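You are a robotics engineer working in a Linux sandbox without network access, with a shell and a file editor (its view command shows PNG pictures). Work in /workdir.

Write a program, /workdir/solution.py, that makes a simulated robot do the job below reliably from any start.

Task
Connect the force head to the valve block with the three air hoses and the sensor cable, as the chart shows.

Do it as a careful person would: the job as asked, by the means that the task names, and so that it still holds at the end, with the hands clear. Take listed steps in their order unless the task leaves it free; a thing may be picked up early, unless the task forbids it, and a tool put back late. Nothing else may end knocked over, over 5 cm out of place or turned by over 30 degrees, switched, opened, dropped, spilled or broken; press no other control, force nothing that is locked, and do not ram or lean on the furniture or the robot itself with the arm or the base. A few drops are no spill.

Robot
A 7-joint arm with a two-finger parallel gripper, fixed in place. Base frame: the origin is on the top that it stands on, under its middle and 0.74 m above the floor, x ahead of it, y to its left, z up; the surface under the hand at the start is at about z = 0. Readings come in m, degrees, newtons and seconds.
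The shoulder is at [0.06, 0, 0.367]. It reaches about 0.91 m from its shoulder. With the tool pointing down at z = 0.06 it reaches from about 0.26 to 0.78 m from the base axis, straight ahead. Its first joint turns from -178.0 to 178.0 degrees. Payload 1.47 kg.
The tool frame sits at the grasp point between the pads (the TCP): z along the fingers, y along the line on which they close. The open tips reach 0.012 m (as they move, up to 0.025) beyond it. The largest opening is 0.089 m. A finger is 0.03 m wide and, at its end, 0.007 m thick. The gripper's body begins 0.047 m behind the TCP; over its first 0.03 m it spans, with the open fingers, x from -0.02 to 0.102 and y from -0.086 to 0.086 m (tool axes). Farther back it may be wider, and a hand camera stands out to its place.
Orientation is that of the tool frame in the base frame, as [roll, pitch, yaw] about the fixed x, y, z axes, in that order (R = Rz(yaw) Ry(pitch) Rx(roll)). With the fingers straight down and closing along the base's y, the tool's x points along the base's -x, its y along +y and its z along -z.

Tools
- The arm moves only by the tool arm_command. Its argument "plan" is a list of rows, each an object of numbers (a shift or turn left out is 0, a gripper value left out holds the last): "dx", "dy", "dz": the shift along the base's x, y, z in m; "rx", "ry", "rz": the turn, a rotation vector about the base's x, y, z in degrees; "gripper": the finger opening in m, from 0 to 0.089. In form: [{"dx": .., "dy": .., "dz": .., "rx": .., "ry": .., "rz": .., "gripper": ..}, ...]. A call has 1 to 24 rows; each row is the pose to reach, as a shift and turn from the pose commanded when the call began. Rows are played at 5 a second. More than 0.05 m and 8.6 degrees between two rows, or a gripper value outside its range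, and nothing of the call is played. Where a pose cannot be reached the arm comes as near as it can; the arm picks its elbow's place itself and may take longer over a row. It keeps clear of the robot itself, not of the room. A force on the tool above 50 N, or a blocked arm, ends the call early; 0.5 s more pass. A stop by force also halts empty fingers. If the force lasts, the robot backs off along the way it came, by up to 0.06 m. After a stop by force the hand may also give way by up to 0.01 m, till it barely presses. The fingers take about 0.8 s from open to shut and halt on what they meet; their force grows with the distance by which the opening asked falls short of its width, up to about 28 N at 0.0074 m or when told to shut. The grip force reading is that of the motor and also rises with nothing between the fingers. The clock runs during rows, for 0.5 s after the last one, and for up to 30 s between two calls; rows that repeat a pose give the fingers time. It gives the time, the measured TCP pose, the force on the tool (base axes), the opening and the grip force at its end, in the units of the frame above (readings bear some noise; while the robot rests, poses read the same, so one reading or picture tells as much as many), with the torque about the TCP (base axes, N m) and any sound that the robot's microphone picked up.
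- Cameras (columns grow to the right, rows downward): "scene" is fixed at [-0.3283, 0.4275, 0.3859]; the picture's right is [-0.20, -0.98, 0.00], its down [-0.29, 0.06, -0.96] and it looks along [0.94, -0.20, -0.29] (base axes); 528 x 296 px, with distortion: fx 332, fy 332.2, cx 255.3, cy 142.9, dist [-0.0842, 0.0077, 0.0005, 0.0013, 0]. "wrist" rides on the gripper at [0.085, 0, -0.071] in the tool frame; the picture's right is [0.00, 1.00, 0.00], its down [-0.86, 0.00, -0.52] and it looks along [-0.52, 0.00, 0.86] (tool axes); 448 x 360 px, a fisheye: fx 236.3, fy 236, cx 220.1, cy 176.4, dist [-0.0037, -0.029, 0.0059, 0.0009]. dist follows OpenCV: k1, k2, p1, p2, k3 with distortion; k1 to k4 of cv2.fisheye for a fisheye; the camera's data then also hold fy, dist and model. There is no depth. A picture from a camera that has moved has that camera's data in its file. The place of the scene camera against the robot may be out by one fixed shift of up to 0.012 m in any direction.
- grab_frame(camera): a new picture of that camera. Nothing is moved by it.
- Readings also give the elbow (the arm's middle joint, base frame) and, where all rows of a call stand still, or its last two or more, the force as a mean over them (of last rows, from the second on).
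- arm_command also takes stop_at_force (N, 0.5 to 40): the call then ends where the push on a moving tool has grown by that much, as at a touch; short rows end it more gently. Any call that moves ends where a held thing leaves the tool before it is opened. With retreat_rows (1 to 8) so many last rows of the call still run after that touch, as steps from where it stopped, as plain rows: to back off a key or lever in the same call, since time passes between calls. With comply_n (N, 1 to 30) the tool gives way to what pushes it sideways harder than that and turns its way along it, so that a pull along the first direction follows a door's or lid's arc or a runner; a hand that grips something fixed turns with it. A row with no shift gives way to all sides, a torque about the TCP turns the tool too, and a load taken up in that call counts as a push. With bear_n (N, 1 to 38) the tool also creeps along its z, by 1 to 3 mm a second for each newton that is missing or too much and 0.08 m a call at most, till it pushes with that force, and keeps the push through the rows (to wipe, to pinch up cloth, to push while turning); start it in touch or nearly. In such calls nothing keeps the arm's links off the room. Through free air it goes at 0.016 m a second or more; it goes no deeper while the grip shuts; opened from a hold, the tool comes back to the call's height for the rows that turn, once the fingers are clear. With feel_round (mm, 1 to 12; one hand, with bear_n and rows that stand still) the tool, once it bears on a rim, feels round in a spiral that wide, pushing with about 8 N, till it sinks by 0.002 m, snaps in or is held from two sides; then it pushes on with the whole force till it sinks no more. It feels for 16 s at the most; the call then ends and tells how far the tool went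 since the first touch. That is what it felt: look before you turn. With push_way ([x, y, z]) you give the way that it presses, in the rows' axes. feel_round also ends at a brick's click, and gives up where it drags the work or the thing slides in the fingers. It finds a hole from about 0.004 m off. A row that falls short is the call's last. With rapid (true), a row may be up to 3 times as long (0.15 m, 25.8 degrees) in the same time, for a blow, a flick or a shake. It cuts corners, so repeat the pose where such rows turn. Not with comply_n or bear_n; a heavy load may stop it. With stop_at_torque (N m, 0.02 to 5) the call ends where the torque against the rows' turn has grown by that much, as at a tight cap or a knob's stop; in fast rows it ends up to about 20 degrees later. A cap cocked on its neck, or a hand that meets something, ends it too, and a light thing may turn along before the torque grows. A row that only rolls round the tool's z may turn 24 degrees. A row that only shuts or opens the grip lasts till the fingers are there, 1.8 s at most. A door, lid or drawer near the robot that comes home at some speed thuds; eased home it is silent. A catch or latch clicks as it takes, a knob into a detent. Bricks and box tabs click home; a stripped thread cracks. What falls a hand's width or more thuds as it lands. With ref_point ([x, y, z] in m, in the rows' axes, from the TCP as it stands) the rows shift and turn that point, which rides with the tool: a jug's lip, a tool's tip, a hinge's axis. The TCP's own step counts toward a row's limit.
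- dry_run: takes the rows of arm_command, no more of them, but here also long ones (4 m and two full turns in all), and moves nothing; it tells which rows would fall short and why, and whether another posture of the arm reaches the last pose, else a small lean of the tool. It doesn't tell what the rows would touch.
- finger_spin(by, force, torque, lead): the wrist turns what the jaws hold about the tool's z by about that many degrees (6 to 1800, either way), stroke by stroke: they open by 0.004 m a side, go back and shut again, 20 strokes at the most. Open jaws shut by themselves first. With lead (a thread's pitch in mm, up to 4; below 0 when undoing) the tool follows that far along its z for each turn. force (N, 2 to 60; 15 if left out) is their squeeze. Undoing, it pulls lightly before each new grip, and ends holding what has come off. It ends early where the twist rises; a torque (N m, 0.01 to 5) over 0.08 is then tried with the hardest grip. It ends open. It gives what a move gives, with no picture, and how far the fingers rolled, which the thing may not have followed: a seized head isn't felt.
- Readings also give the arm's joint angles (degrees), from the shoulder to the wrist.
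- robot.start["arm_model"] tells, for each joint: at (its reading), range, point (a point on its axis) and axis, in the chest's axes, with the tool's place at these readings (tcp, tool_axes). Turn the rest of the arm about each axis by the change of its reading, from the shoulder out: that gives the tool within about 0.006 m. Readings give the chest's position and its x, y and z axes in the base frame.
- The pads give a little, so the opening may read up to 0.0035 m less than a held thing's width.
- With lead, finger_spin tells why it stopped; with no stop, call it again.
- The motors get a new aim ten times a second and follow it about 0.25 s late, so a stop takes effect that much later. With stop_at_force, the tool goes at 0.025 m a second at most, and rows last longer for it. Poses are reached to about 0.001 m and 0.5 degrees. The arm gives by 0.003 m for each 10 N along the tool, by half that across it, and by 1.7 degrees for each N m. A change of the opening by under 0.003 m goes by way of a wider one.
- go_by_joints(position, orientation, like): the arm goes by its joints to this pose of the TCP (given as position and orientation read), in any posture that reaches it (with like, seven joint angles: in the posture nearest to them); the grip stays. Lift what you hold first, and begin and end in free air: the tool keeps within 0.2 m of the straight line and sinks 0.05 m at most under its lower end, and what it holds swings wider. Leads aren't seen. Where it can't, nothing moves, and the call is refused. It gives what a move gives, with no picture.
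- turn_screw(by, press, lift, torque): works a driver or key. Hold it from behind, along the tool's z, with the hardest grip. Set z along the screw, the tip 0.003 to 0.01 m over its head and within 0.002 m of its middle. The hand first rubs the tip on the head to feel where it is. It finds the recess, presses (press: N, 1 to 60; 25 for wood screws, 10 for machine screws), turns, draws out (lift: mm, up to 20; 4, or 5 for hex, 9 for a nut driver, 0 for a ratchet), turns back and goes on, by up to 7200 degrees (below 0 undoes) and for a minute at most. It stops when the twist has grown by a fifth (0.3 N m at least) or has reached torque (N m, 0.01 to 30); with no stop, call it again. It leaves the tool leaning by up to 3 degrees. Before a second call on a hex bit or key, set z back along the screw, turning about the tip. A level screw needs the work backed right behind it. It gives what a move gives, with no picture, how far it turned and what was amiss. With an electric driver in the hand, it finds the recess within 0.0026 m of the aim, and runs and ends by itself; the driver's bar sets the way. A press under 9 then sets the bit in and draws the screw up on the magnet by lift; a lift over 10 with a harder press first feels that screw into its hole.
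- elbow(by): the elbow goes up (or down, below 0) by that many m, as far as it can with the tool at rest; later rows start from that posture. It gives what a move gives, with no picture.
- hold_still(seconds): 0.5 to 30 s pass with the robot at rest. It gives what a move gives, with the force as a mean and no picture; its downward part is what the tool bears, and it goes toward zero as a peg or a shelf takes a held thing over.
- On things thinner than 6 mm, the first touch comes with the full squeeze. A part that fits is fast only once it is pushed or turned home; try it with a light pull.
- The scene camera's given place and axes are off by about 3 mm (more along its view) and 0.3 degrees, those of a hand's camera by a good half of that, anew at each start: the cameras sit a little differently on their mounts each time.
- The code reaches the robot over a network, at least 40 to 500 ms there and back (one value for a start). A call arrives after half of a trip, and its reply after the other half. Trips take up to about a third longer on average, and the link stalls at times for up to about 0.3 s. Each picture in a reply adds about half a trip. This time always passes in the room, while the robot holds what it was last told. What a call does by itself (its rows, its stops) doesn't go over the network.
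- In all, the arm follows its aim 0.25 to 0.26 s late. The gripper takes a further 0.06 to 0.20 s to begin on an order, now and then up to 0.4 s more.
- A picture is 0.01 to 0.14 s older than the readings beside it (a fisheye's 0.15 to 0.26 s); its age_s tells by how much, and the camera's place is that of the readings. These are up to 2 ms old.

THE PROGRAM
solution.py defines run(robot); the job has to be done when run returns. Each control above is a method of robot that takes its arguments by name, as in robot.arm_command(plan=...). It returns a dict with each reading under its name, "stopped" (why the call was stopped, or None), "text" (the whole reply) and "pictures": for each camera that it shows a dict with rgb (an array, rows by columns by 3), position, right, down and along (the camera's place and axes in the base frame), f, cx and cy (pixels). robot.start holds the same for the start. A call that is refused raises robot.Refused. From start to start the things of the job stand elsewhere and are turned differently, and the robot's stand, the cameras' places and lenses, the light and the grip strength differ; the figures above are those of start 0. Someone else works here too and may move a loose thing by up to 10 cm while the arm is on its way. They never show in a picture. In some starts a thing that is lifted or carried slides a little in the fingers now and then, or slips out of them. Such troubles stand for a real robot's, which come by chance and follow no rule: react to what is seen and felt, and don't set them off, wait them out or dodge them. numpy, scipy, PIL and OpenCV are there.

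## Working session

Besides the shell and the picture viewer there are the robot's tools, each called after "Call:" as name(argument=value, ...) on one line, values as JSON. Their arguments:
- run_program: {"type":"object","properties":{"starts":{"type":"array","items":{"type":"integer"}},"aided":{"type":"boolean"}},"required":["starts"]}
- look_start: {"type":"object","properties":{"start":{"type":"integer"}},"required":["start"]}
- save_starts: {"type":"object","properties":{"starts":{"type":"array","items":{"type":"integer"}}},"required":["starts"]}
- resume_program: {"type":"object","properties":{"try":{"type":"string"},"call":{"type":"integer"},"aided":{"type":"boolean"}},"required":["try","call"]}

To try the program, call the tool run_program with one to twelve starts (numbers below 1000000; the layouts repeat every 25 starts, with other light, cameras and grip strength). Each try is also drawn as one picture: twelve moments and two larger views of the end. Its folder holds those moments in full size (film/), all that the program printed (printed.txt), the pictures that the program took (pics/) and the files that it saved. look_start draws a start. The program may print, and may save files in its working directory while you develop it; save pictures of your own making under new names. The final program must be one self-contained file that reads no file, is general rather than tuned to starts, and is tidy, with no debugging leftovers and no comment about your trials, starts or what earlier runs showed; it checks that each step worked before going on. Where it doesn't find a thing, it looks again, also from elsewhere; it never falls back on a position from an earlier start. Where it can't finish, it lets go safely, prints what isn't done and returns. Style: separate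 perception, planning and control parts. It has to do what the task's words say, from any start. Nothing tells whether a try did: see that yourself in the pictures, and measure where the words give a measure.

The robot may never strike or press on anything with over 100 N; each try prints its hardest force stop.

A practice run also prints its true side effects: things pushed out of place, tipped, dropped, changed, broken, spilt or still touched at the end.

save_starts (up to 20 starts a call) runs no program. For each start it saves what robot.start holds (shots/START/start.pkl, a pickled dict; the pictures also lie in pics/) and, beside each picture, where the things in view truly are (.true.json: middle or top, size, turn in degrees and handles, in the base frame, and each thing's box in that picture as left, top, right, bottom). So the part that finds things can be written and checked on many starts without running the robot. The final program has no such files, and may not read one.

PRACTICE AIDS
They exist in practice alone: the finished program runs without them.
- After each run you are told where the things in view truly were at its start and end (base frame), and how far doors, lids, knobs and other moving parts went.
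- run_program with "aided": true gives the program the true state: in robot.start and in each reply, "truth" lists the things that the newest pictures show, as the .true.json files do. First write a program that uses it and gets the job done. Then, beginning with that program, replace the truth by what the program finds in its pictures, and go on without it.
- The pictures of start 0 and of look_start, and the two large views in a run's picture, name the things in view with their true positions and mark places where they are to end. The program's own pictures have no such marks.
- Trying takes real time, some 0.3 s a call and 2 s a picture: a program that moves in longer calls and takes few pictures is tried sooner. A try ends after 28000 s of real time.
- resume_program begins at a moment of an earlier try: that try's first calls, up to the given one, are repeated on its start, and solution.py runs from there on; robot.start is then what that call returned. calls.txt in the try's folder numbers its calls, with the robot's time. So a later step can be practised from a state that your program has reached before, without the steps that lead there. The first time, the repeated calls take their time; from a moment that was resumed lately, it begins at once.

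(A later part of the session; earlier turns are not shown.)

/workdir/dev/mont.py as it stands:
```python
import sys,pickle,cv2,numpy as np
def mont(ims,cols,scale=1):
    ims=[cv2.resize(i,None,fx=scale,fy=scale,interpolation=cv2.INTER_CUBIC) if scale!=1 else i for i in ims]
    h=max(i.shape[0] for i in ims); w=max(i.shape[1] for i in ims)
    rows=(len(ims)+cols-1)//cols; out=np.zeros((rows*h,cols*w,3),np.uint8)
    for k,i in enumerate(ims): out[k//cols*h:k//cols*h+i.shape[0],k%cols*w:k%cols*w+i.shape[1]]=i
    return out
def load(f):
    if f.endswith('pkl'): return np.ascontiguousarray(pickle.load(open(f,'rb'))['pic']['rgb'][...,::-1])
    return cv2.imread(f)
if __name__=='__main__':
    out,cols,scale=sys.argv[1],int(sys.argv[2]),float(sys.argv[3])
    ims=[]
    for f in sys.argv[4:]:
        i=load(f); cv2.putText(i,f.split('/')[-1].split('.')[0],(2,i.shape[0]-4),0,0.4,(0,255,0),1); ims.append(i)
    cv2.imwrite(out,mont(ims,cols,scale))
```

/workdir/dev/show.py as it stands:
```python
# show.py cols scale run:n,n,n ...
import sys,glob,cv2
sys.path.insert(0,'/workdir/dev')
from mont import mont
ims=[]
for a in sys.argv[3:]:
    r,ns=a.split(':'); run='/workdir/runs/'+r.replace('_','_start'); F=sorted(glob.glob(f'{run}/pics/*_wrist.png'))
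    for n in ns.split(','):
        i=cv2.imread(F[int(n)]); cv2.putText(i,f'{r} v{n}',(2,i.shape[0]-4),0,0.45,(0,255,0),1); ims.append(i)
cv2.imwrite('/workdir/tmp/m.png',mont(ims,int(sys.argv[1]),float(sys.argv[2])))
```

View /workdir/tmp/m.png

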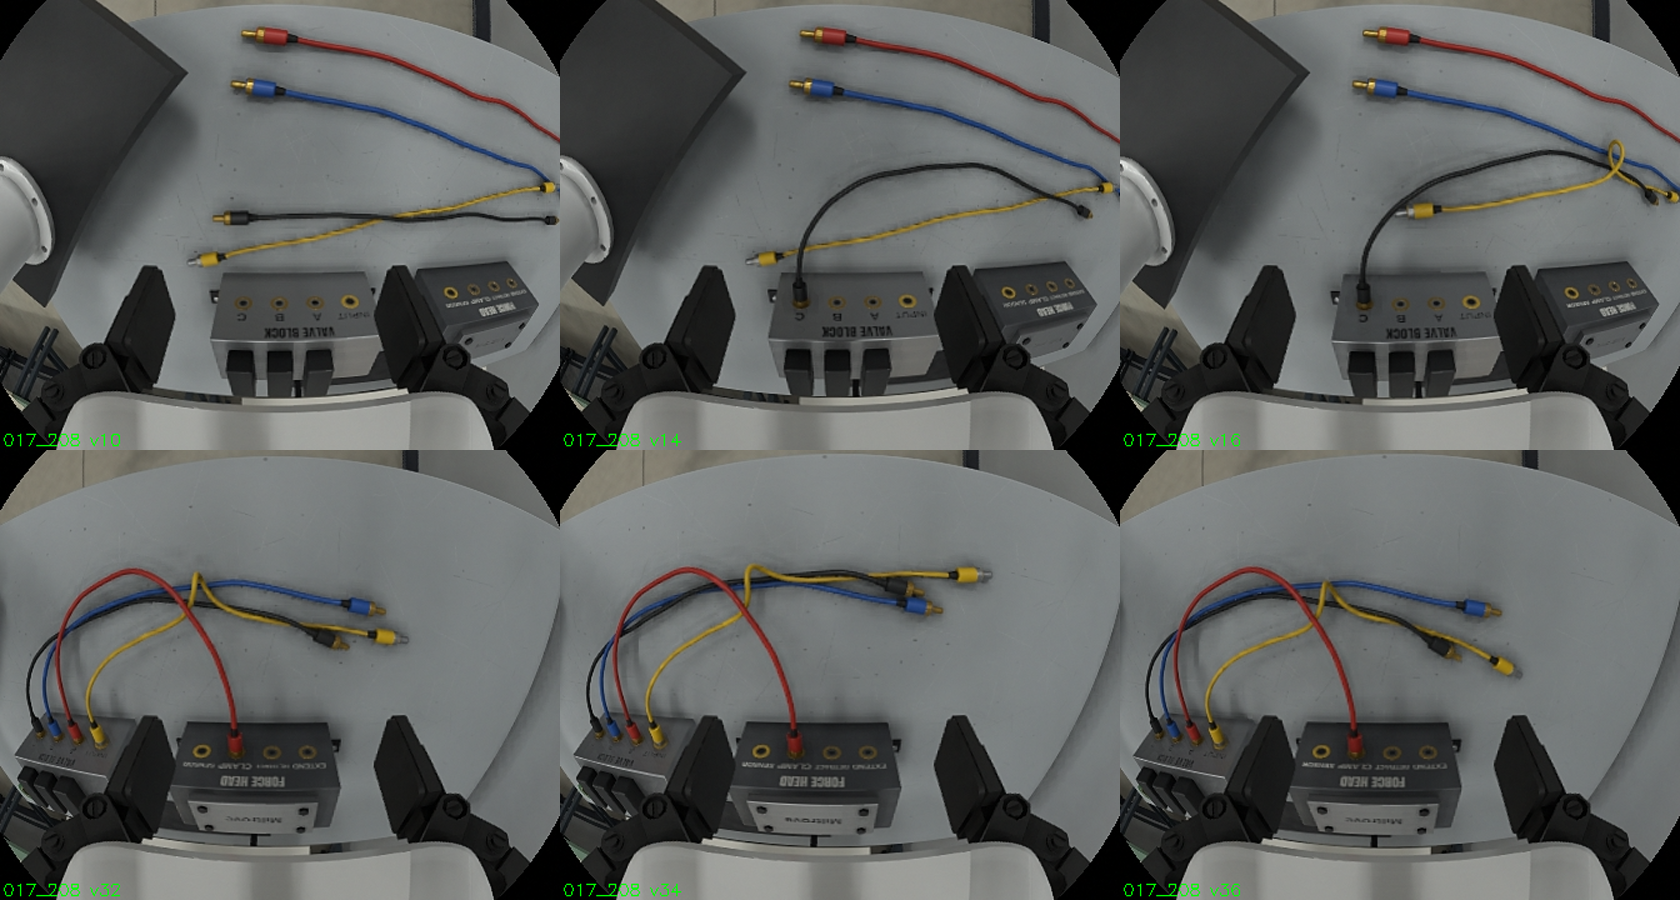

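```bash
cd /workdir; cat dev/x_push.py | head -40; cat dev/data.py | head -60; grep -n "grab_frame" runs/017_start208/calls.txt | sed -n '48,52p'; head -5 runs/017_start208/calls.txt
```

```text
def run(robot):
    arm = Arm(robot)
    arm.pose = Pose(arm.pose.position, -90.0, 0.0, 0.0)
    arm.pose = arm.measured
    print(arm.pose)
    way = direction(-90.0)
    start = Pose(np.array([0.631, 0.105 + 0.035 + 0.012, 0.0735]), arm.pose.heading)
    off = start.axes.T @ (0.035 * way - 0.0185 * UP)
    tip = lambda p: p.position + p.axes @ off
    for dx, dz in ((0,0),(3,0),(0,3),(0,-3),(-3,2),(0,0)):
        a = start.shifted(np.array([dx, 0, dz]) * 0.001)
        arm.move(a, a.shifted(0.008 * way), rest=2)
        t0 = arm.reading['time_s']
        arm._play([arm.pose] * 3, bear_n=9, feel_round=6, push_way=way.tolist())
        m = arm.measured
        print((dx, dz), np.round((tip(m) - tip(start)) * 1000, 1), round(m.tilt, 1), round(m.heading, 1), round(m.roll, 1), arm.force, arm.width, arm.reading['time_s'] - t0, arm.reading['stopped'])
        arm.move(start.at(tip(m) - start.axes @ off), rest=2)
        print('   level', np.round((tip(arm.measured) - tip(start)) * 1000, 1), arm.force)
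        keep = arm.pose
        if (dx, dz) == (0, 0) and t0 > 420: break
        arm.move(arm.pose.shifted(-0.016 * way), row_shift=0.004)
    t = arm.creep(arm.pose.shifted(0.030 * way), 27, 0.002)
    print(arm.reading['text'])
    print(np.round((tip(arm.measured) - tip(start)) * 1000, 1))
    robot.grab_frame(camera='wrist')
import glob,json,cv2,numpy as np,sys,os,types,re,pickle
sys.path.insert(0,os.path.dirname(__file__))
from mont import mont
np.set_printoptions(precision=4,suppress=True,linewidth=170)
def build():
    src=''.join(open(f).read() for f in sorted(glob.glob('/workdir/src/*.py')))
    open('/workdir/tmp/built.py','w').write(src)
    m=types.ModuleType('S'); sys.modules['S']=m; m.DEBUG=[]; m.LOG=lambda *a:None; exec(compile(src,'/workdir/tmp/built.py','exec'),m.__dict__); return m
S=build()
def pic(f):
    d=json.load(open(f[:-4]+'.json')); d['rgb']=cv2.imread(f)[...,::-1]; return d
def pics(run): return sorted(glob.glob(f'{run}/pics/*_wrist.png'))[1:]
SURV=sorted(glob.glob('/workdir/runs/00[78]_start*'))
def survey(run):
    c=run+'/cal.pkl'
    F=pics(run)
    if not os.path.exists(c):
        V=[view(f) for f in F[:6]]
        b,m,n=S.calibrate(V,S.find_blocks(V[0])); pickle.dump(([(x.centre,x.inward) for x in b],m),open(c,'wb'))
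    b,m=pickle.load(open(c,'rb'))
    return [S.Block(*x) for x in b],m,F
def u8(x,g=150):
    x=np.clip(x*g,0,255).astype(np.uint8)
    return np.ascontiguousarray(x[...,::-1] if x.ndim==3 else np.dstack([x]*3))
def truth(start):
    return json.load(open(f'/workdir/shots/{start}/pics/000_scene.true.json'))['things']
def toolpose(v):
    """tool position/axes from a view's given camera"""
    l=np.radians(S.CAMERA_LEAN)
    C=np.array([[0,1,0],[-np.cos(l),0,-np.sin(l)],[-np.sin(l),0,np.cos(l)]]).T
    A=v.given_axes@C.T
    return v.given_origin-A@S.CAMERA_IN_TOOL,A
def handparts(v,w):
    p,A=toolpose(v); return [p+c@A.T for c in S.hand_parts(w)[:4]]
def drawplug(im,v,p,sc=1,col=(0,255,0)):
    a,b=(v.project(np.array([p.tip,p.point(0.053)]))+.5)*sc-.5
    cv2.line(im,tuple((a*16).astype(int)),tuple((b*16).astype(int)),col,1,cv2.LINE_AA,4); cv2.circle(im,tuple((a*16).astype(int)),32,col,1,cv2.LINE_AA,4)

def view(f,m=np.zeros(6),w=0.089):
    v=S.View(pic(f),m,[]); v.fingers=handparts(v,w); return v
def drawpath(im,v,P,sc=1,col=(0,255,255)):
    cv2.polylines(im,[(((v.project(P)+.5)*sc-.5)*16).astype(np.int32)],False,col,1,cv2.LINE_AA,4)
def vfile(run,n): return sorted(glob.glob(f'{run}/pics/*_wrist.png'))[n]
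def vload(run,n):
    d=pickle.load(open(f'{run}/v{n:03d}.pkl','rb')); v=S.View(pic(vfile(run,n)),d['mount'],[])
    v.tool=S.Pose(**d['tool']); v.fingers=[v.tool.position+c@v.tool.axes.T for c in S.hand_parts(d['width'])[:4]]
    bench=None
    if d['blocks']:
        bench=S.Bench([S.Block(**b) for b in d['blocks']]); bench.filled={S.Port(**p) for p in d['filled']}
    return v,bench
223:223 452.6 s grab_frame
225:225 456.1 s grab_frame
227:227 459.5 s grab_frame
229:229 463.4 s grab_frame
240:240 489.0 s grab_frame
1 2.2 s arm_command
2 4.2 s go_by_joints
3 6.7 s arm_command
4 6.8 s grab_frame
5 10.2 s arm_command
```

```bash
cd /workdir; grep -E "v1[0-9] |v2[0-9] |v3[0-9] |v4[0-9] " runs/017_start210/log.txt | grep -E "option|plan|!!|seen" | cut -c1-230 | head -40; python dev/show.py 3 1.25 017_210:9,11,32,36,38,42
```

```text
t48 v11    option yellow 0.0720 0.0000 [0.0000 0.0000 0.0000] Plug([0.30 0.17 0.0075] h-164.8 s0.47) G(0.350 0.185 t0 h-170 st0.077 f-170 r0) G(0.265 0.201 t0 h-170 st0.077 f-170 r0)
t48 v11    option red 1.61 0.0000 [1.50 0.0000 0.0000] Plug([0.30 0.29 0.0075] h-177.0 s0.55) G(0.309 0.293 t0 h-177 st0.035 f-177 r0) None
t48 v11    option blue 0.74 0.0000 [0.45 0.14 0.0000] Plug([0.12 0.24 0.0075] h179.8 s0.53) G(0.198 0.239 t0 h-178 st0.101 f-178 r0) G(0.290 0.236 t0 h-178 st0.101 f-178 r0)
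t48 v11    option black 1.08 0.0000 [0.45 0.30 0.14] Plug([0.16 0.11 0.0075] h-175.0 s0.52) G(0.472 0.139 t0 h-181 st0.341 f-181 r0) G(0.555 0.274 t0 h-196 st0.341 f-196 r0)
t48 v11 plan yellow -1 G(0.350 0.185 t0 h-170 st0.077 f-170 r0) G(0.265 0.201 t0 h-170 st0.077 f-170 r0)
t54 v12 seen G(0.354 0.187 t0 h-170 st0.082 f-170 r0) 0.0015 [38.60 -2.90 -6.30 154.80 -0.30 27.90 22.30]
t90 v14    option yellow -0.43 0.0000 [0.0000 0.0000 0.0000] Plug([0.20 0.18 0.0075] h-157.4 s0.46) G(0.205 0.186 t0 h-157 st0.035 f-157 r0) None
t90 v14    option red 0.56 0.0000 [0.45 0.0000 0.0000] Plug([0.30 0.29 0.0075] h-177.0 s0.56) G(0.310 0.293 t0 h-177 st0.035 f-177 r0) None
t90 v14    option blue 0.43 0.0000 [0.14 0.14 0.0000] Plug([0.13 0.24 0.0075] h180.0 s0.51) G(0.192 0.239 t0 h-178 st0.093 f-178 r0) G(0.265 0.252 t0 h-163 st0.093 f-163 r0)
t90 v14    option black 0.77 0.0000 [0.14 0.30 0.14] Plug([0.16 0.11 0.0075] h-175.7 s0.47) G(0.471 0.139 t0 h-178 st0.341 f-178 r0) G(0.555 0.274 t0 h-193 st0.341 f-193 r0)
t90 v14 plan yellow -1 G(0.205 0.186 t0 h-157 st0.035 f-157 r0) None
t95 v15 seen G(0.206 0.186 t0 h-158 st0.035 f-158 r-8) 0.0624 [38.70 -26.30 18.50 174.90 15.50 31.20 19.20]
t135 v19    option red 0.11 0.0006 [0.0000 0.0000] Plug([0.30 0.29 0.0075] h-172.8 s0.56) G(0.310 0.294 t0 h-173 st0.035 f-173 r0) None
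t135 v19    option blue 0.29 0.0000 [0.14 0.0000] Plug([0.12 0.24 0.0075] h179.8 s0.52) G(0.192 0.238 t0 h-176 st0.093 f-176 r0) G(0.282 0.235 t0 h-176 st0.093 f-176 r0)
t135 v19    option black 0.63 0.0000 [0.30 0.14] Plug([0.16 0.11 0.0075] h-175.4 s0.49) G(0.472 0.139 t0 h-179 st0.341 f-179 r0) G(0.555 0.274 t0 h-194 st0.341 f-194 r0)
t135 v19 plan red -1 G(0.310 0.294 t0 h-173 st0.035 f-173 r0) None
t140 v20 seen G(0.310 0.294 t0 h-173 st0.035 f-173 r40) 0.0000 [50.40 3.70 -0.70 146.60 0.0000 29.60 42.40]
t181 v24    option blue 0.16 0.0000 [0.0000] Plug([0.13 0.24 0.0075] h-180.0 s0.51) G(0.192 0.239 t0 h-175 st0.093 f-175 r0) G(0.282 0.236 t0 h-175 st0.093 f-175 r0)
t181 v24    option black 0.33 0.0000 [0.14] Plug([0.16 0.11 0.0075] h-176.4 s0.45) G(0.473 0.139 t0 h-179 st0.341 f-179 r0) G(0.555 0.274 t0 h-194 st0.341 f-194 r0)
t181 v24 plan blue -1 G(0.192 0.239 t0 h-175 st0.093 f-175 r0) G(0.282 0.236 t0 h-175 st0.093 f-175 r0)
t186 v25 seen G(0.192 0.239 t0 h-178 st0.093 f-178 r0) 0.0000 [50.20 -16.30 12.60 167.90 7.00 28.30 51.60]
t218 v27    option blue -0.34 0.0000 [0.0000] Plug([0.22 0.23 0.0075] h-176.4 s0.61) G(0.224 0.232 t0 h-176 st0.035 f-176 r0) None
t218 v27    option black 0.33 0.0000 [0.14] Plug([0.16 0.11 0.0075] h-176.1 s0.47) G(0.472 0.140 t0 h-180 st0.341 f-180 r0) G(0.555 0.229 t0 h-195 st0.341 f-195 r0)
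t218 v27 plan blue -1 G(0.224 0.232 t0 h-176 st0.035 f-176 r0) None
t223 v28 seen G(0.224 0.232 t0 h-177 st0.035 f-177 r30) 0.0000 [36.40 -14.80 20.90 166.00 11.10 28.30 43.10]
t262 v32    option black 0.20 0.0000 [] Plug([0.16 0.11 0.0075] h-176.1 s0.47) G(0.472 0.141 t0 h-176 st0.341 f-176 r0) G(0.555 0.186 t0 h-191 st0.341 f-191 r0)
t262 v32 plan black -1 G(0.472 0.141 t0 h-176 st0.341 f-176 r0) G(0.555 0.186 t0 h-191 st0.341 f-191 r0)
t266 v33 seen G(0.472 0.139 t0 h-179 st0.341 f-179 r0) 0.0000 [40.10 12.10 -20.70 136.00 7.30 32.90 10.00]
t295 v34    option black -0.30 0.0000 [] Plug([0.25 0.14 0.0075] h-164.9 s0.45) G(0.460 0.178 t0 h-173 st0.245 f-173 r0) G(0.492 0.248 t0 h-188 st0.245 f-188 r0)
t295 v34 plan black -1 G(0.460 0.178 t0 h-173 st0.245 f-173 r0) G(0.492 0.248 t0 h-188 st0.245 f-188 r0)
t300 v35 seen G(0.460 0.178 t0 h-174 st0.245 f-174 r0) 0.0000 [41.90 12.50 -17.60 135.30 7.00 33.10 11.80]
t328 v36    option black 0.41 0.71 [] Plug([0.28 0.19 0.0075] h-159.5 s0.66) G(0.476 0.248 t0 h-174 st0.229 f-174 r0) G(0.448 0.314 t0 h-189 st0.229 f-189 r0)
t328 v36 plan black -1 G(0.476 0.248 t0 h-174 st0.229 f-174 r0) G(0.448 0.314 t0 h-189 st0.229 f-189 r0)
t333 v37 seen G(0.477 0.247 t0 h-178 st0.229 f-178 r0) 0.0000 [47.90 19.80 -17.20 124.90 10.00 36.60 17.30]
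t362 v38    option black 1.20 6.58 [] Plug([0.35 0.15 0.0075] h-118.1 s0.58) G(0.386 0.206 t0 h-127 st0.093 f-116 r0) G(0.515 0.235 t0 h-157 st0.093 f-146 r0)
t362 v38 plan black -1 G(0.386 0.206 t0 h-127 st0.093 f-116 r0) G(0.515 0.235 t0 h-157 st0.093 f-146 r0)
t366 v39 seen G(0.371 0.212 t0 h-104 st0.098 f-116 r0) 0.12 [45.80 4.20 -13.40 146.10 2.00 30.00 -22.00]
t368 v40 seen G(0.376 0.205 t0 h-122 st0.103 f-110 r0) 0.33 [45.30 2.50 -11.00 148.10 0.80 29.60 -42.40]
t371 v41 seen G(0.372 0.203 t0 h-96 st0.108 f-108 r0) 0.16 [44.90 2.80 -11.80 147.80 1.10 29.70 -25.90]
t383 v41 !! Trouble with the black lead's plug on the near block: the hose caught or slipped.
```

View /workdir/tmp/m.png

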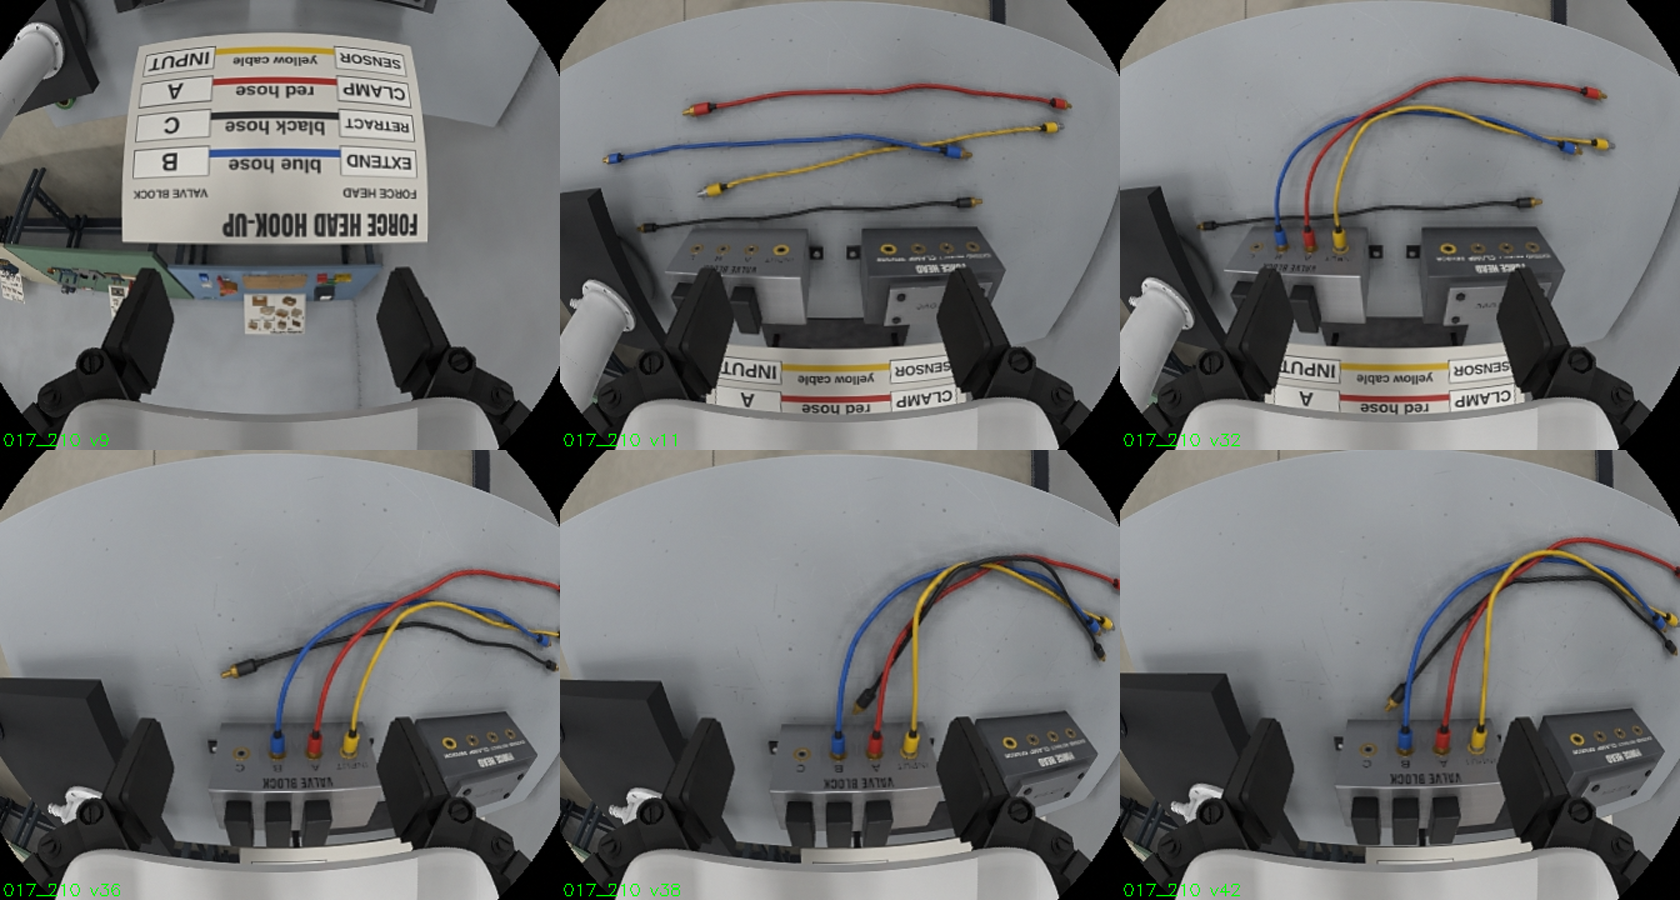

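```bash
cd /workdir; for s in 200 209 210 211 215 218 223; do grep -B3 -E "came down|caught on" runs/017_start$s/log.txt | grep -E "seen|down |!!" | grep -B2 '!!' | grep -v "^--" | sed "s/^/$s /; s/Trouble with the//; s/\[[-0-9. ]*\]$//" | cut -c1-130; done; python dev/show.py 4 0.95 017_200:15 017_210:47,51 017_211:32 017_215:17,19,21,26 017_218:23
```

```text
200 t93 v15 seen G(0.317 0.239 t0 h-176 st0.035 f-176 r50) 0.0001 
200 t99 v15 down 0.20 0.0000 
200 t102 v15 !!  yellow lead's plug on the near block: the fingers caught on something.
210 t421 v47 seen G(0.721 0.232 t0 h-207 st0.197 f-207 r0) 0.0000 
210 t425 v47 down 15.00 0.0000 
210 t425 v47 !!  black lead's plug on the near block: the fingers came down on something.
210 t455 v51 seen G(0.734 0.229 t7 h-24 st0.035 f-24 r0) 0.0000 
210 t460 v51 down 11.36 7.00 
210 t460 v51 !!  black lead's plug on the far block: the fingers came down on something.
211 t437 v32 seen G(0.370 0.308 t0 h-159 st0.138 f-153 r0) 0.0613 
211 t442 v32 down 5.20 0.0000 
211 t442 v32 !!  red lead's plug on the near block: the fingers came down on something.
215 t115 v17 seen G(0.393 0.204 t0 h-160 st0.109 f-148 r0) 0.0465 
215 t120 v17 down 4.20 0.0000 
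215 t120 v17 !!  blue lead's plug on the near block: the fingers came down on something.
215 t132 v19 seen G(0.334 0.251 t0 h-165 st0.035 f-165 r60) 0.0067 
215 t135 v19 down 8.90 0.0000 
215 t135 v19 !!  yellow lead's plug on the near block: the fingers came down on something.
215 t149 v21 seen G(0.320 0.231 t0 h-182 st0.035 f-182 r30) 0.0000 
215 t153 v21 down 9.50 0.0000 
215 t153 v21 !!  black lead's plug on the near block: the fingers came down on something.
215 t198 v26 seen G(0.270 0.197 t0 h-158 st0.035 f-158 r40) 0.0000 
215 t203 v26 down 0.20 0.0000 
215 t206 v26 !!  blue lead's plug on the near block: the fingers caught on something.
218 t155 v22 seen G(0.443 0.148 t0 h-88 st0.093 f-88 r0) 0.0000 
218 t160 v22 down 3.20 0.0000 
218 t160 v22 !!  yellow lead's plug on the near block: the fingers came down on something.
```

View /workdir/tmp/m.png

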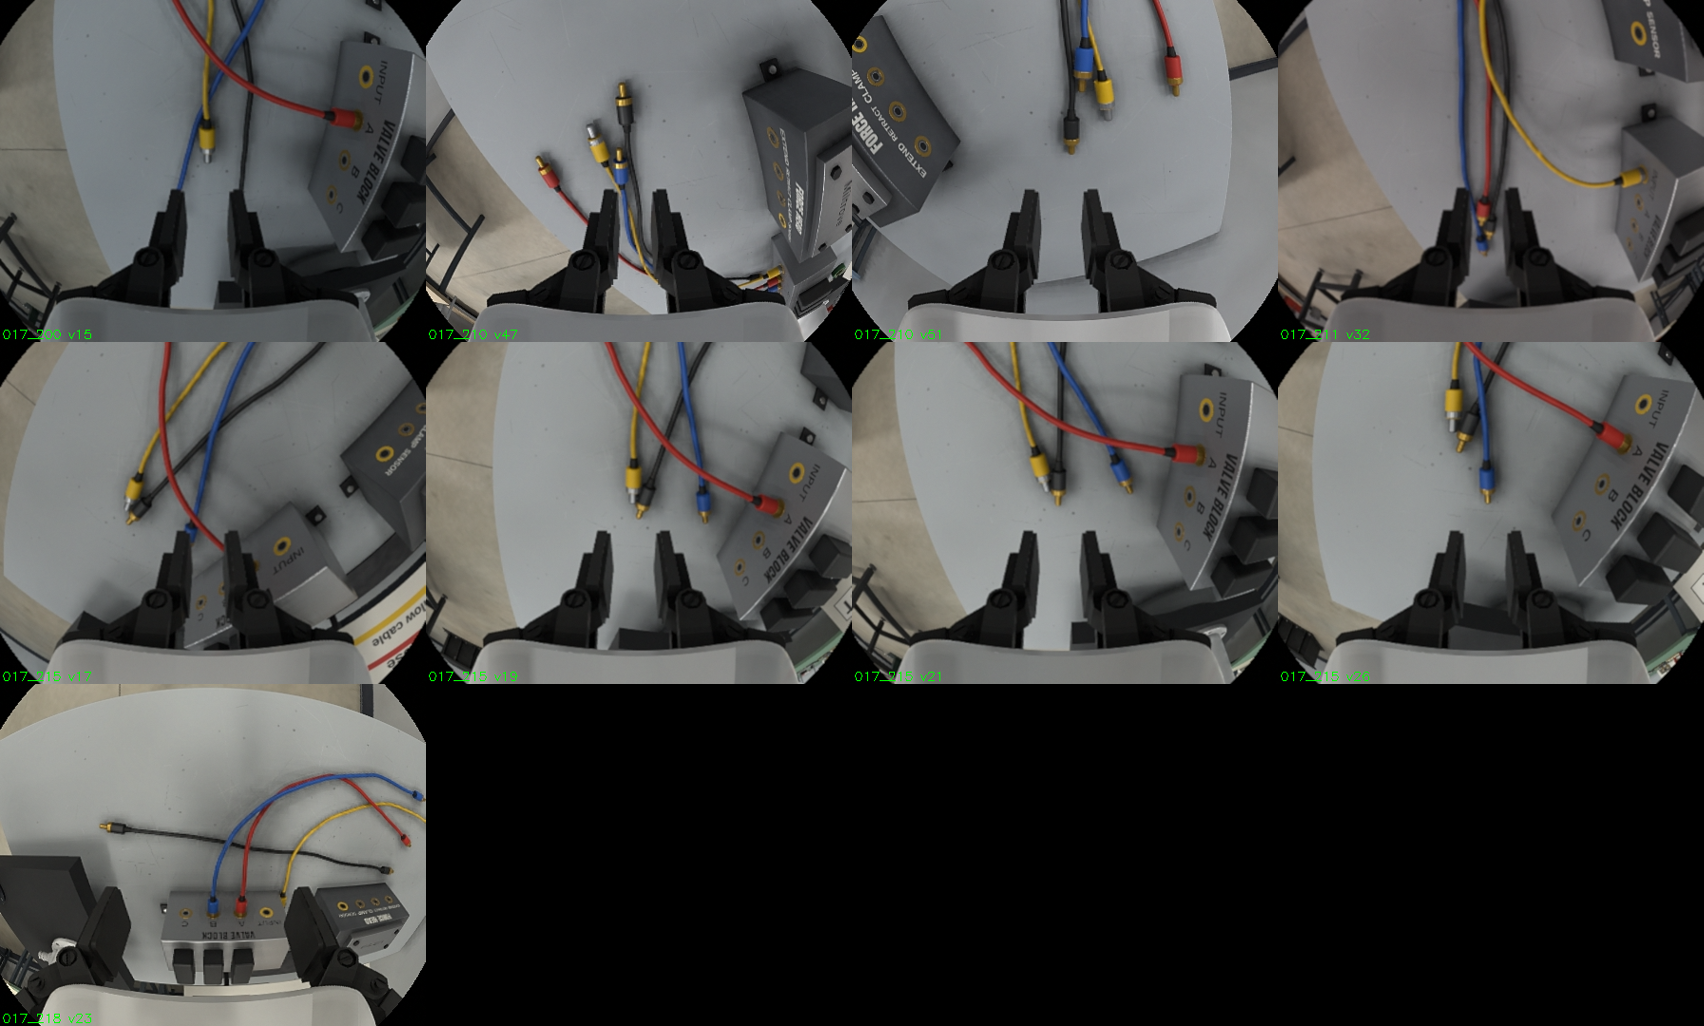

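```bash
cd /workdir; python dev/drift.py 017_200 94 104 | cut -c1-170; python dev/drift.py 017_215 199 208 | cut -c1-170; for s in 200 208 209 210 211 215 218 223; do python dev/drift.py 017_$s | grep "F8}" | sed "s/^/$s/" | cut -c1-170; done; grep -h astride runs/017_*/log.txt | awk '{printf "%s/%s ", $4,$5}'; echo; grep -h "held" runs/017_*/log.txt | grep -v '!!' | awk '{printf "%s %s %s p%s | ", $4,$5,$6,$7}'
```

```text
   95 0.267 0.236 0.050 h-176 None {}                      d( -1.3   1.2  -2.4) dh -0.5 r  0.1 t  0.1 f[1.1, -0.3, -0.1] w0.0239 
   97 0.267 0.236 0.030 h-176 None {F5}                    d( -0.4   0.7   0.2) dh -0.5 r  0.0 t -0.0 f[0.1, 0.8, 0.2] w0.0239 
   99 0.267 0.236 0.021 h-176 None {F3}                    d( -0.9  -0.7   4.2) dh -0.5 r  0.0 t -0.0 f[0.5, 0.1, 0.5] w0.0239 stopped in row 6: FORCE/line
  100 0.267 0.236 0.026 h-176 None {}                      d( -1.0  -1.5  -0.9) dh -0.5 r  0.0 t -0.0 f[-0.1, 0.3, 0.6] w0.0239 
  102 0.317 0.239 0.026 h-176 None {F8}                    d(-41.8  -3.0  -0.7) dh -0.5 r  0.0 t -0.0 f[-0.7, -0.3, 1.2] w0.0239 stopped in row 4: FORCE/line
  103 0.275 0.236 0.026 h-176 0.024 {}                     d(  0.1   0.4  -0.7) dh -0.5 r  0.1 t -0.0 f[-0.1, -1.3, 3.3] w0.0239 
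  200 0.233 0.182 0.050 h-158 None {}                      d( -1.1   1.3  -1.0) dh  0.2 r  0.0 t -0.0 f[-0.2, 0.3, 0.5] w0.0236 
  201 0.233 0.182 0.030 h-158 None {F5}                    d( -0.2  -0.6  -0.8) dh  0.1 r  0.0 t -0.0 f[-0.8, -0.4, -0.5] w0.0236 
  203 0.233 0.182 0.021 h-158 None {F3}                    d( -0.8  -0.2   4.2) dh  0.2 r  0.0 t -0.1 f[0.8, 0.2, -0.1] w0.0236 stopped in row 5: FORCE/line
  204 0.233 0.182 0.026 h-158 None {}                      d( -1.1  -0.2   0.2) dh  0.1 r  0.0 t -0.0 f[-0.1, -0.2, -0.6] w0.0236 
  206 0.270 0.197 0.026 h-158 None {F8}                    d(-13.3  -6.1  -0.5) dh  0.1 r  0.0 t -0.0 f[-0.8, -0.6, 0.1] w0.0236 stopped in row 8: FORCE/line
  207 0.257 0.191 0.026 h-158 0.024 {}                     d( -0.3   0.0  -0.5) dh  0.2 r  0.0 t -0.1 f[-0.3, 0.6, 0.2] w0.0236 
200  102 0.317 0.239 0.026 h-176 None {F8}                    d(-41.8  -3.0  -0.7) dh -0.5 r  0.0 t -0.0 f[-0.7, -0.3, 1.2] w0.0239 stopped in row 4: FORCE/line
200  193 0.355 0.231 0.029 h-168 None {F8}                    d(  0.1   0.6   1.3) dh  0.1 r -0.3 t  0.2 f[-2.1, 0.4, 1.9] w0.0235 
208  216 0.195 0.240 0.026 h-147 None {F8}                    d(  0.4  -0.2  -0.6) dh  0.3 r  0.0 t -0.1 f[0.8, -1.1, -0.1] w0.0239 
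208  260 0.503 0.543 0.029 h45 None {F8}                      d(  0.1   0.5   0.4) dh  0.6 r  0.0 t 14.1 f[0.0, 0.2, 0.2] w0.0237 
208  369 0.600 0.458 0.030 h17 None {F8}                      d(  2.0  -1.4  -0.9) dh  0.5 r  0.2 t 20.0 f[-0.6, 0.1, 0.6] w0.0238 
208  414 0.481 0.473 0.026 h25 None {F8}                      d( -0.5  -0.5  -0.6) dh -0.0 r  0.1 t -0.1 f[0.1, -0.4, -0.1] w0.0234 
209   86 0.334 0.185 0.026 h-185 None {F8}                    d(  0.0   0.2  -0.1) dh -0.2 r -0.0 t -0.0 f[-0.7, -0.2, -0.2] w0.0235 
209  306 0.782 0.249 0.029 h-13 None {F8}                     d( -0.2   0.1   0.4) dh -0.1 r  0.1 t 20.0 f[0.5, 0.9, -0.1] w0.0245 
209  422 0.675 0.351 0.029 h13 None {F8}                      d( -1.2   0.3  -0.6) dh -0.1 r -0.2 t 13.9 f[0.5, -0.2, -0.1] w0.0244 
209  544 0.750 0.258 0.029 h-14 None {F8}                     d( -1.0   0.0  -0.3) dh -0.1 r  0.1 t 20.1 f[-0.4, -0.9, 0.5] w0.0238 
210  103 0.206 0.186 0.026 h-158 None {F8}                    d(  0.2  -0.5   0.0) dh -0.2 r  0.0 t -0.2 f[0.5, 0.3, -0.6] w0.0241 
210  150 0.310 0.294 0.026 h-173 None {F8}                    d( -0.6  -1.3  -0.8) dh  0.2 r  0.0 t -0.1 f[0.5, -0.5, -0.2] w0.0235 
210  232 0.224 0.232 0.026 h-177 None {F8}                    d( -0.1  -1.1   0.1) dh -0.2 r -0.2 t  0.1 f[0.3, 0.1, 0.4] w0.0239 
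210  617 0.707 0.272 0.029 h-10 None {F8}                     d( -0.6   0.0  -0.6) dh -0.5 r  0.1 t 13.9 f[-0.1, -0.3, -0.2] w0.0236 
211  134 0.299 0.178 0.026 h-102 None {F8}                    d( -0.5   0.1  -0.7) dh  0.7 r  0.0 t  0.1 f[0.7, -1.1, 0.3] w0.0236 
211  257 0.302 0.221 0.026 h-98 None {F8}                     d(  0.8  -0.5   0.1) dh -0.3 r  0.2 t -0.0 f[0.5, -0.2, 1.0] w0.024 
211  401 0.328 0.201 0.026 h-131 None {F8}                    d( -0.3  -0.4   0.0) dh  0.3 r -0.1 t  0.1 f[0.4, 0.2, -0.3] w0.0242 
211  547 0.208 0.234 0.026 h-145 None {F8}                    d(  0.4   0.5   0.1) dh  0.0 r -0.0 t -0.0 f[-0.4, 0.5, -0.8] w0.0239 
211  667 0.670 0.454 0.029 h20 None {F8}                      d(  0.2  -0.1   1.0) dh -0.2 r  0.0 t 20.0 f[0.2, -0.2, 0.2] w0.0236 
211  712 0.552 0.493 0.029 h26 None {F8}                      d(  0.6  -0.1  -0.5) dh  0.2 r  0.0 t 14.1 f[-0.1, 0.0, 0.2] w0.024 
211  801 0.529 0.426 0.026 h23 None {F8}                      d(  0.1   0.8   0.5) dh  0.2 r  0.2 t -0.1 f[0.0, 0.1, -0.5] w0.0237 
215  206 0.270 0.197 0.026 h-158 None {F8}                    d(-13.3  -6.1  -0.5) dh  0.1 r  0.0 t -0.0 f[-0.8, -0.6, 0.1] w0.0236 stopped in row 8: FORCE/line
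215  296 0.333 0.254 0.026 h-165 None {F8}                    d(  0.3   0.1  -0.3) dh -0.3 r  0.0 t -0.0 f[-0.2, 0.5, 0.2] w0.0237 
218   72 0.155 0.317 0.026 h-188 None {F8}                    d(  0.6   1.5   1.0) dh  0.3 r  0.0 t  0.1 f[-0.2, -0.4, 0.3] w0.0235 
218  119 0.195 0.357 0.026 h-187 None {F8}                    d( -1.4  -0.2  -0.8) dh  0.4 r  0.1 t -0.1 f[0.1, 0.0, 1.5] w0.0244 
218  367 0.716 0.267 0.029 h-22 None {F8}                     d( -0.6  -1.1   2.2) dh -0.2 r  0.1 t 20.1 f[0.5, 0.4, -0.4] w0.024 
223  444 0.724 0.388 0.029 h20 None {F8}                      d( -1.1   0.6   0.2) dh  0.7 r  0.3 t 18.3 f[0.1, 0.4, 0.4] w0.0236 
1.24/0 0.90/0 1.84/0 1.51/0 2.20/0 4.28/0 2.99/0 1.88/0 0.59/0 1.79/0 1.63/0 2.04/0 1.61/0 0.76/0 2.03/0 1.63/0 0.78/0 1.39/0 1.95/0 1.08/0 1.67/0 4.61/0 -7.03/0 2.60/0 3.01/0 1.63/0 1.63/0 0.49/0 6.75/0 0.78/0 3.98/0 4.83/0 0.66/0 0.95/0 -24.15/30 -17.24/0 1.49/0 1.97/0 1.37/0 0.94/0 2.80/0 1.57/0 -8.54/0 2.49/0 2.48/0 0.22/0 1.57/0 1.48/0 -0.19/0 1.01/0 2.52/0 -1.15/-15 4.29/0 3.69/0 1.29/0 2.30/0 2.49/0 2.30/0 0.43/0 0.46/0 2.86/0 1.81/0 4.17/0 4.63/0 2.42/0 
[0.47 -0.66 0.66] p0 | [-0.14 -0.12 0.12] p0 | [-0.19 -0.67 0.67] p0 | [0.50 -1.58 1.61] p0 | [0.44 0.0462 -0.14] p0 | [0.31 -0.0224 1.03] p0 | [0.51 0.0444 2.01] p0 | [0.65 0.22 -0.17] p0 | [0.30 -0.45 0.42] p0 | [-0.23 -0.45 0.11] p0 | [-0.39 -0.67 0.24] p0 | [-0.89 -0.76 -0.0362] p0 | [0.0495 -0.93 1.06] p0 | [-0.0004 -0.88 1.15] p0 | [0.85 -0.53 1.01] p0 | [0.55 0.66 -0.72] p0 | [-0.30 -0.20 0.20] p0 | [-0.62 0.96 -1.04] p0 | [-0.41 0.72 -0.84] p0 | [-0.66 -0.38 0.69] p0 | [0.24 -1.29 2.38] p0 | [-0.72 -0.27 0.59] p0 | [-0.37 -0.0329 0.0656] p0 | [-0.0324 0.51 -0.58] p0 | [-0.48 0.85 -0.92] p0 | [-0.45 0.24 -0.30] p0 | [-0.53 -0.30 0.59] p0 | [0.14 -0.30 0.39] p0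 | [0.0984 0.18 0.59] p0 | [-0.38 -0.22 2.13] p0 | [-0.21 -0.52 0.52] p0 | [-0.30 -0.22 0.18] p0 | [-8.10 7.95 -12.84] p15 | [-5.70 6.67 0.37] p15 | [-0.0983 0.65 -0.59] p0 | [-0.55 0.33 -0.51] p0 | [-0.11 0.31 -0.29] p0 | [0.24 0.0371 0.0960] p0 | [-0.0994 0.27 -0.56] p0 | [0.27 0.12 0.0650] p0 | [-3.04 3.06 -4.26] p0 | [-0.30 0.67 -0.85] p0 | [-0.23 0.66 -0.76] p0 | [0.12 -0.27 0.27] p0 | [0.29 0.87 -0.83] p0 | [0.49 -0.17 0.23] p0 | [0.64 -0.0433 0.0991] p0 | [0.46 -0.62 0.68] p0 | [1.21 -0.25 0.30] p0 | [0.32 0.73 -1.44] p0 | [0.54 -0.0167 0.94] p0 | [0.10 0.18 1.69] p0 | [1.13 0.35 -0.29] p0 | [1.17 -0.23 0.18] p0 | [0.0818 -0.48 0.59] p0 | [0.12 -1.27 1.31] p0 | [0.78 -0.30 0.31] p0 | [0.22 -0.17 0.33] p0 | [0.89 0.13 0.64] p0 | [-0.19 -1.17 2.95] p0 | [0.78 0.11 -0.11] p0 | 
```

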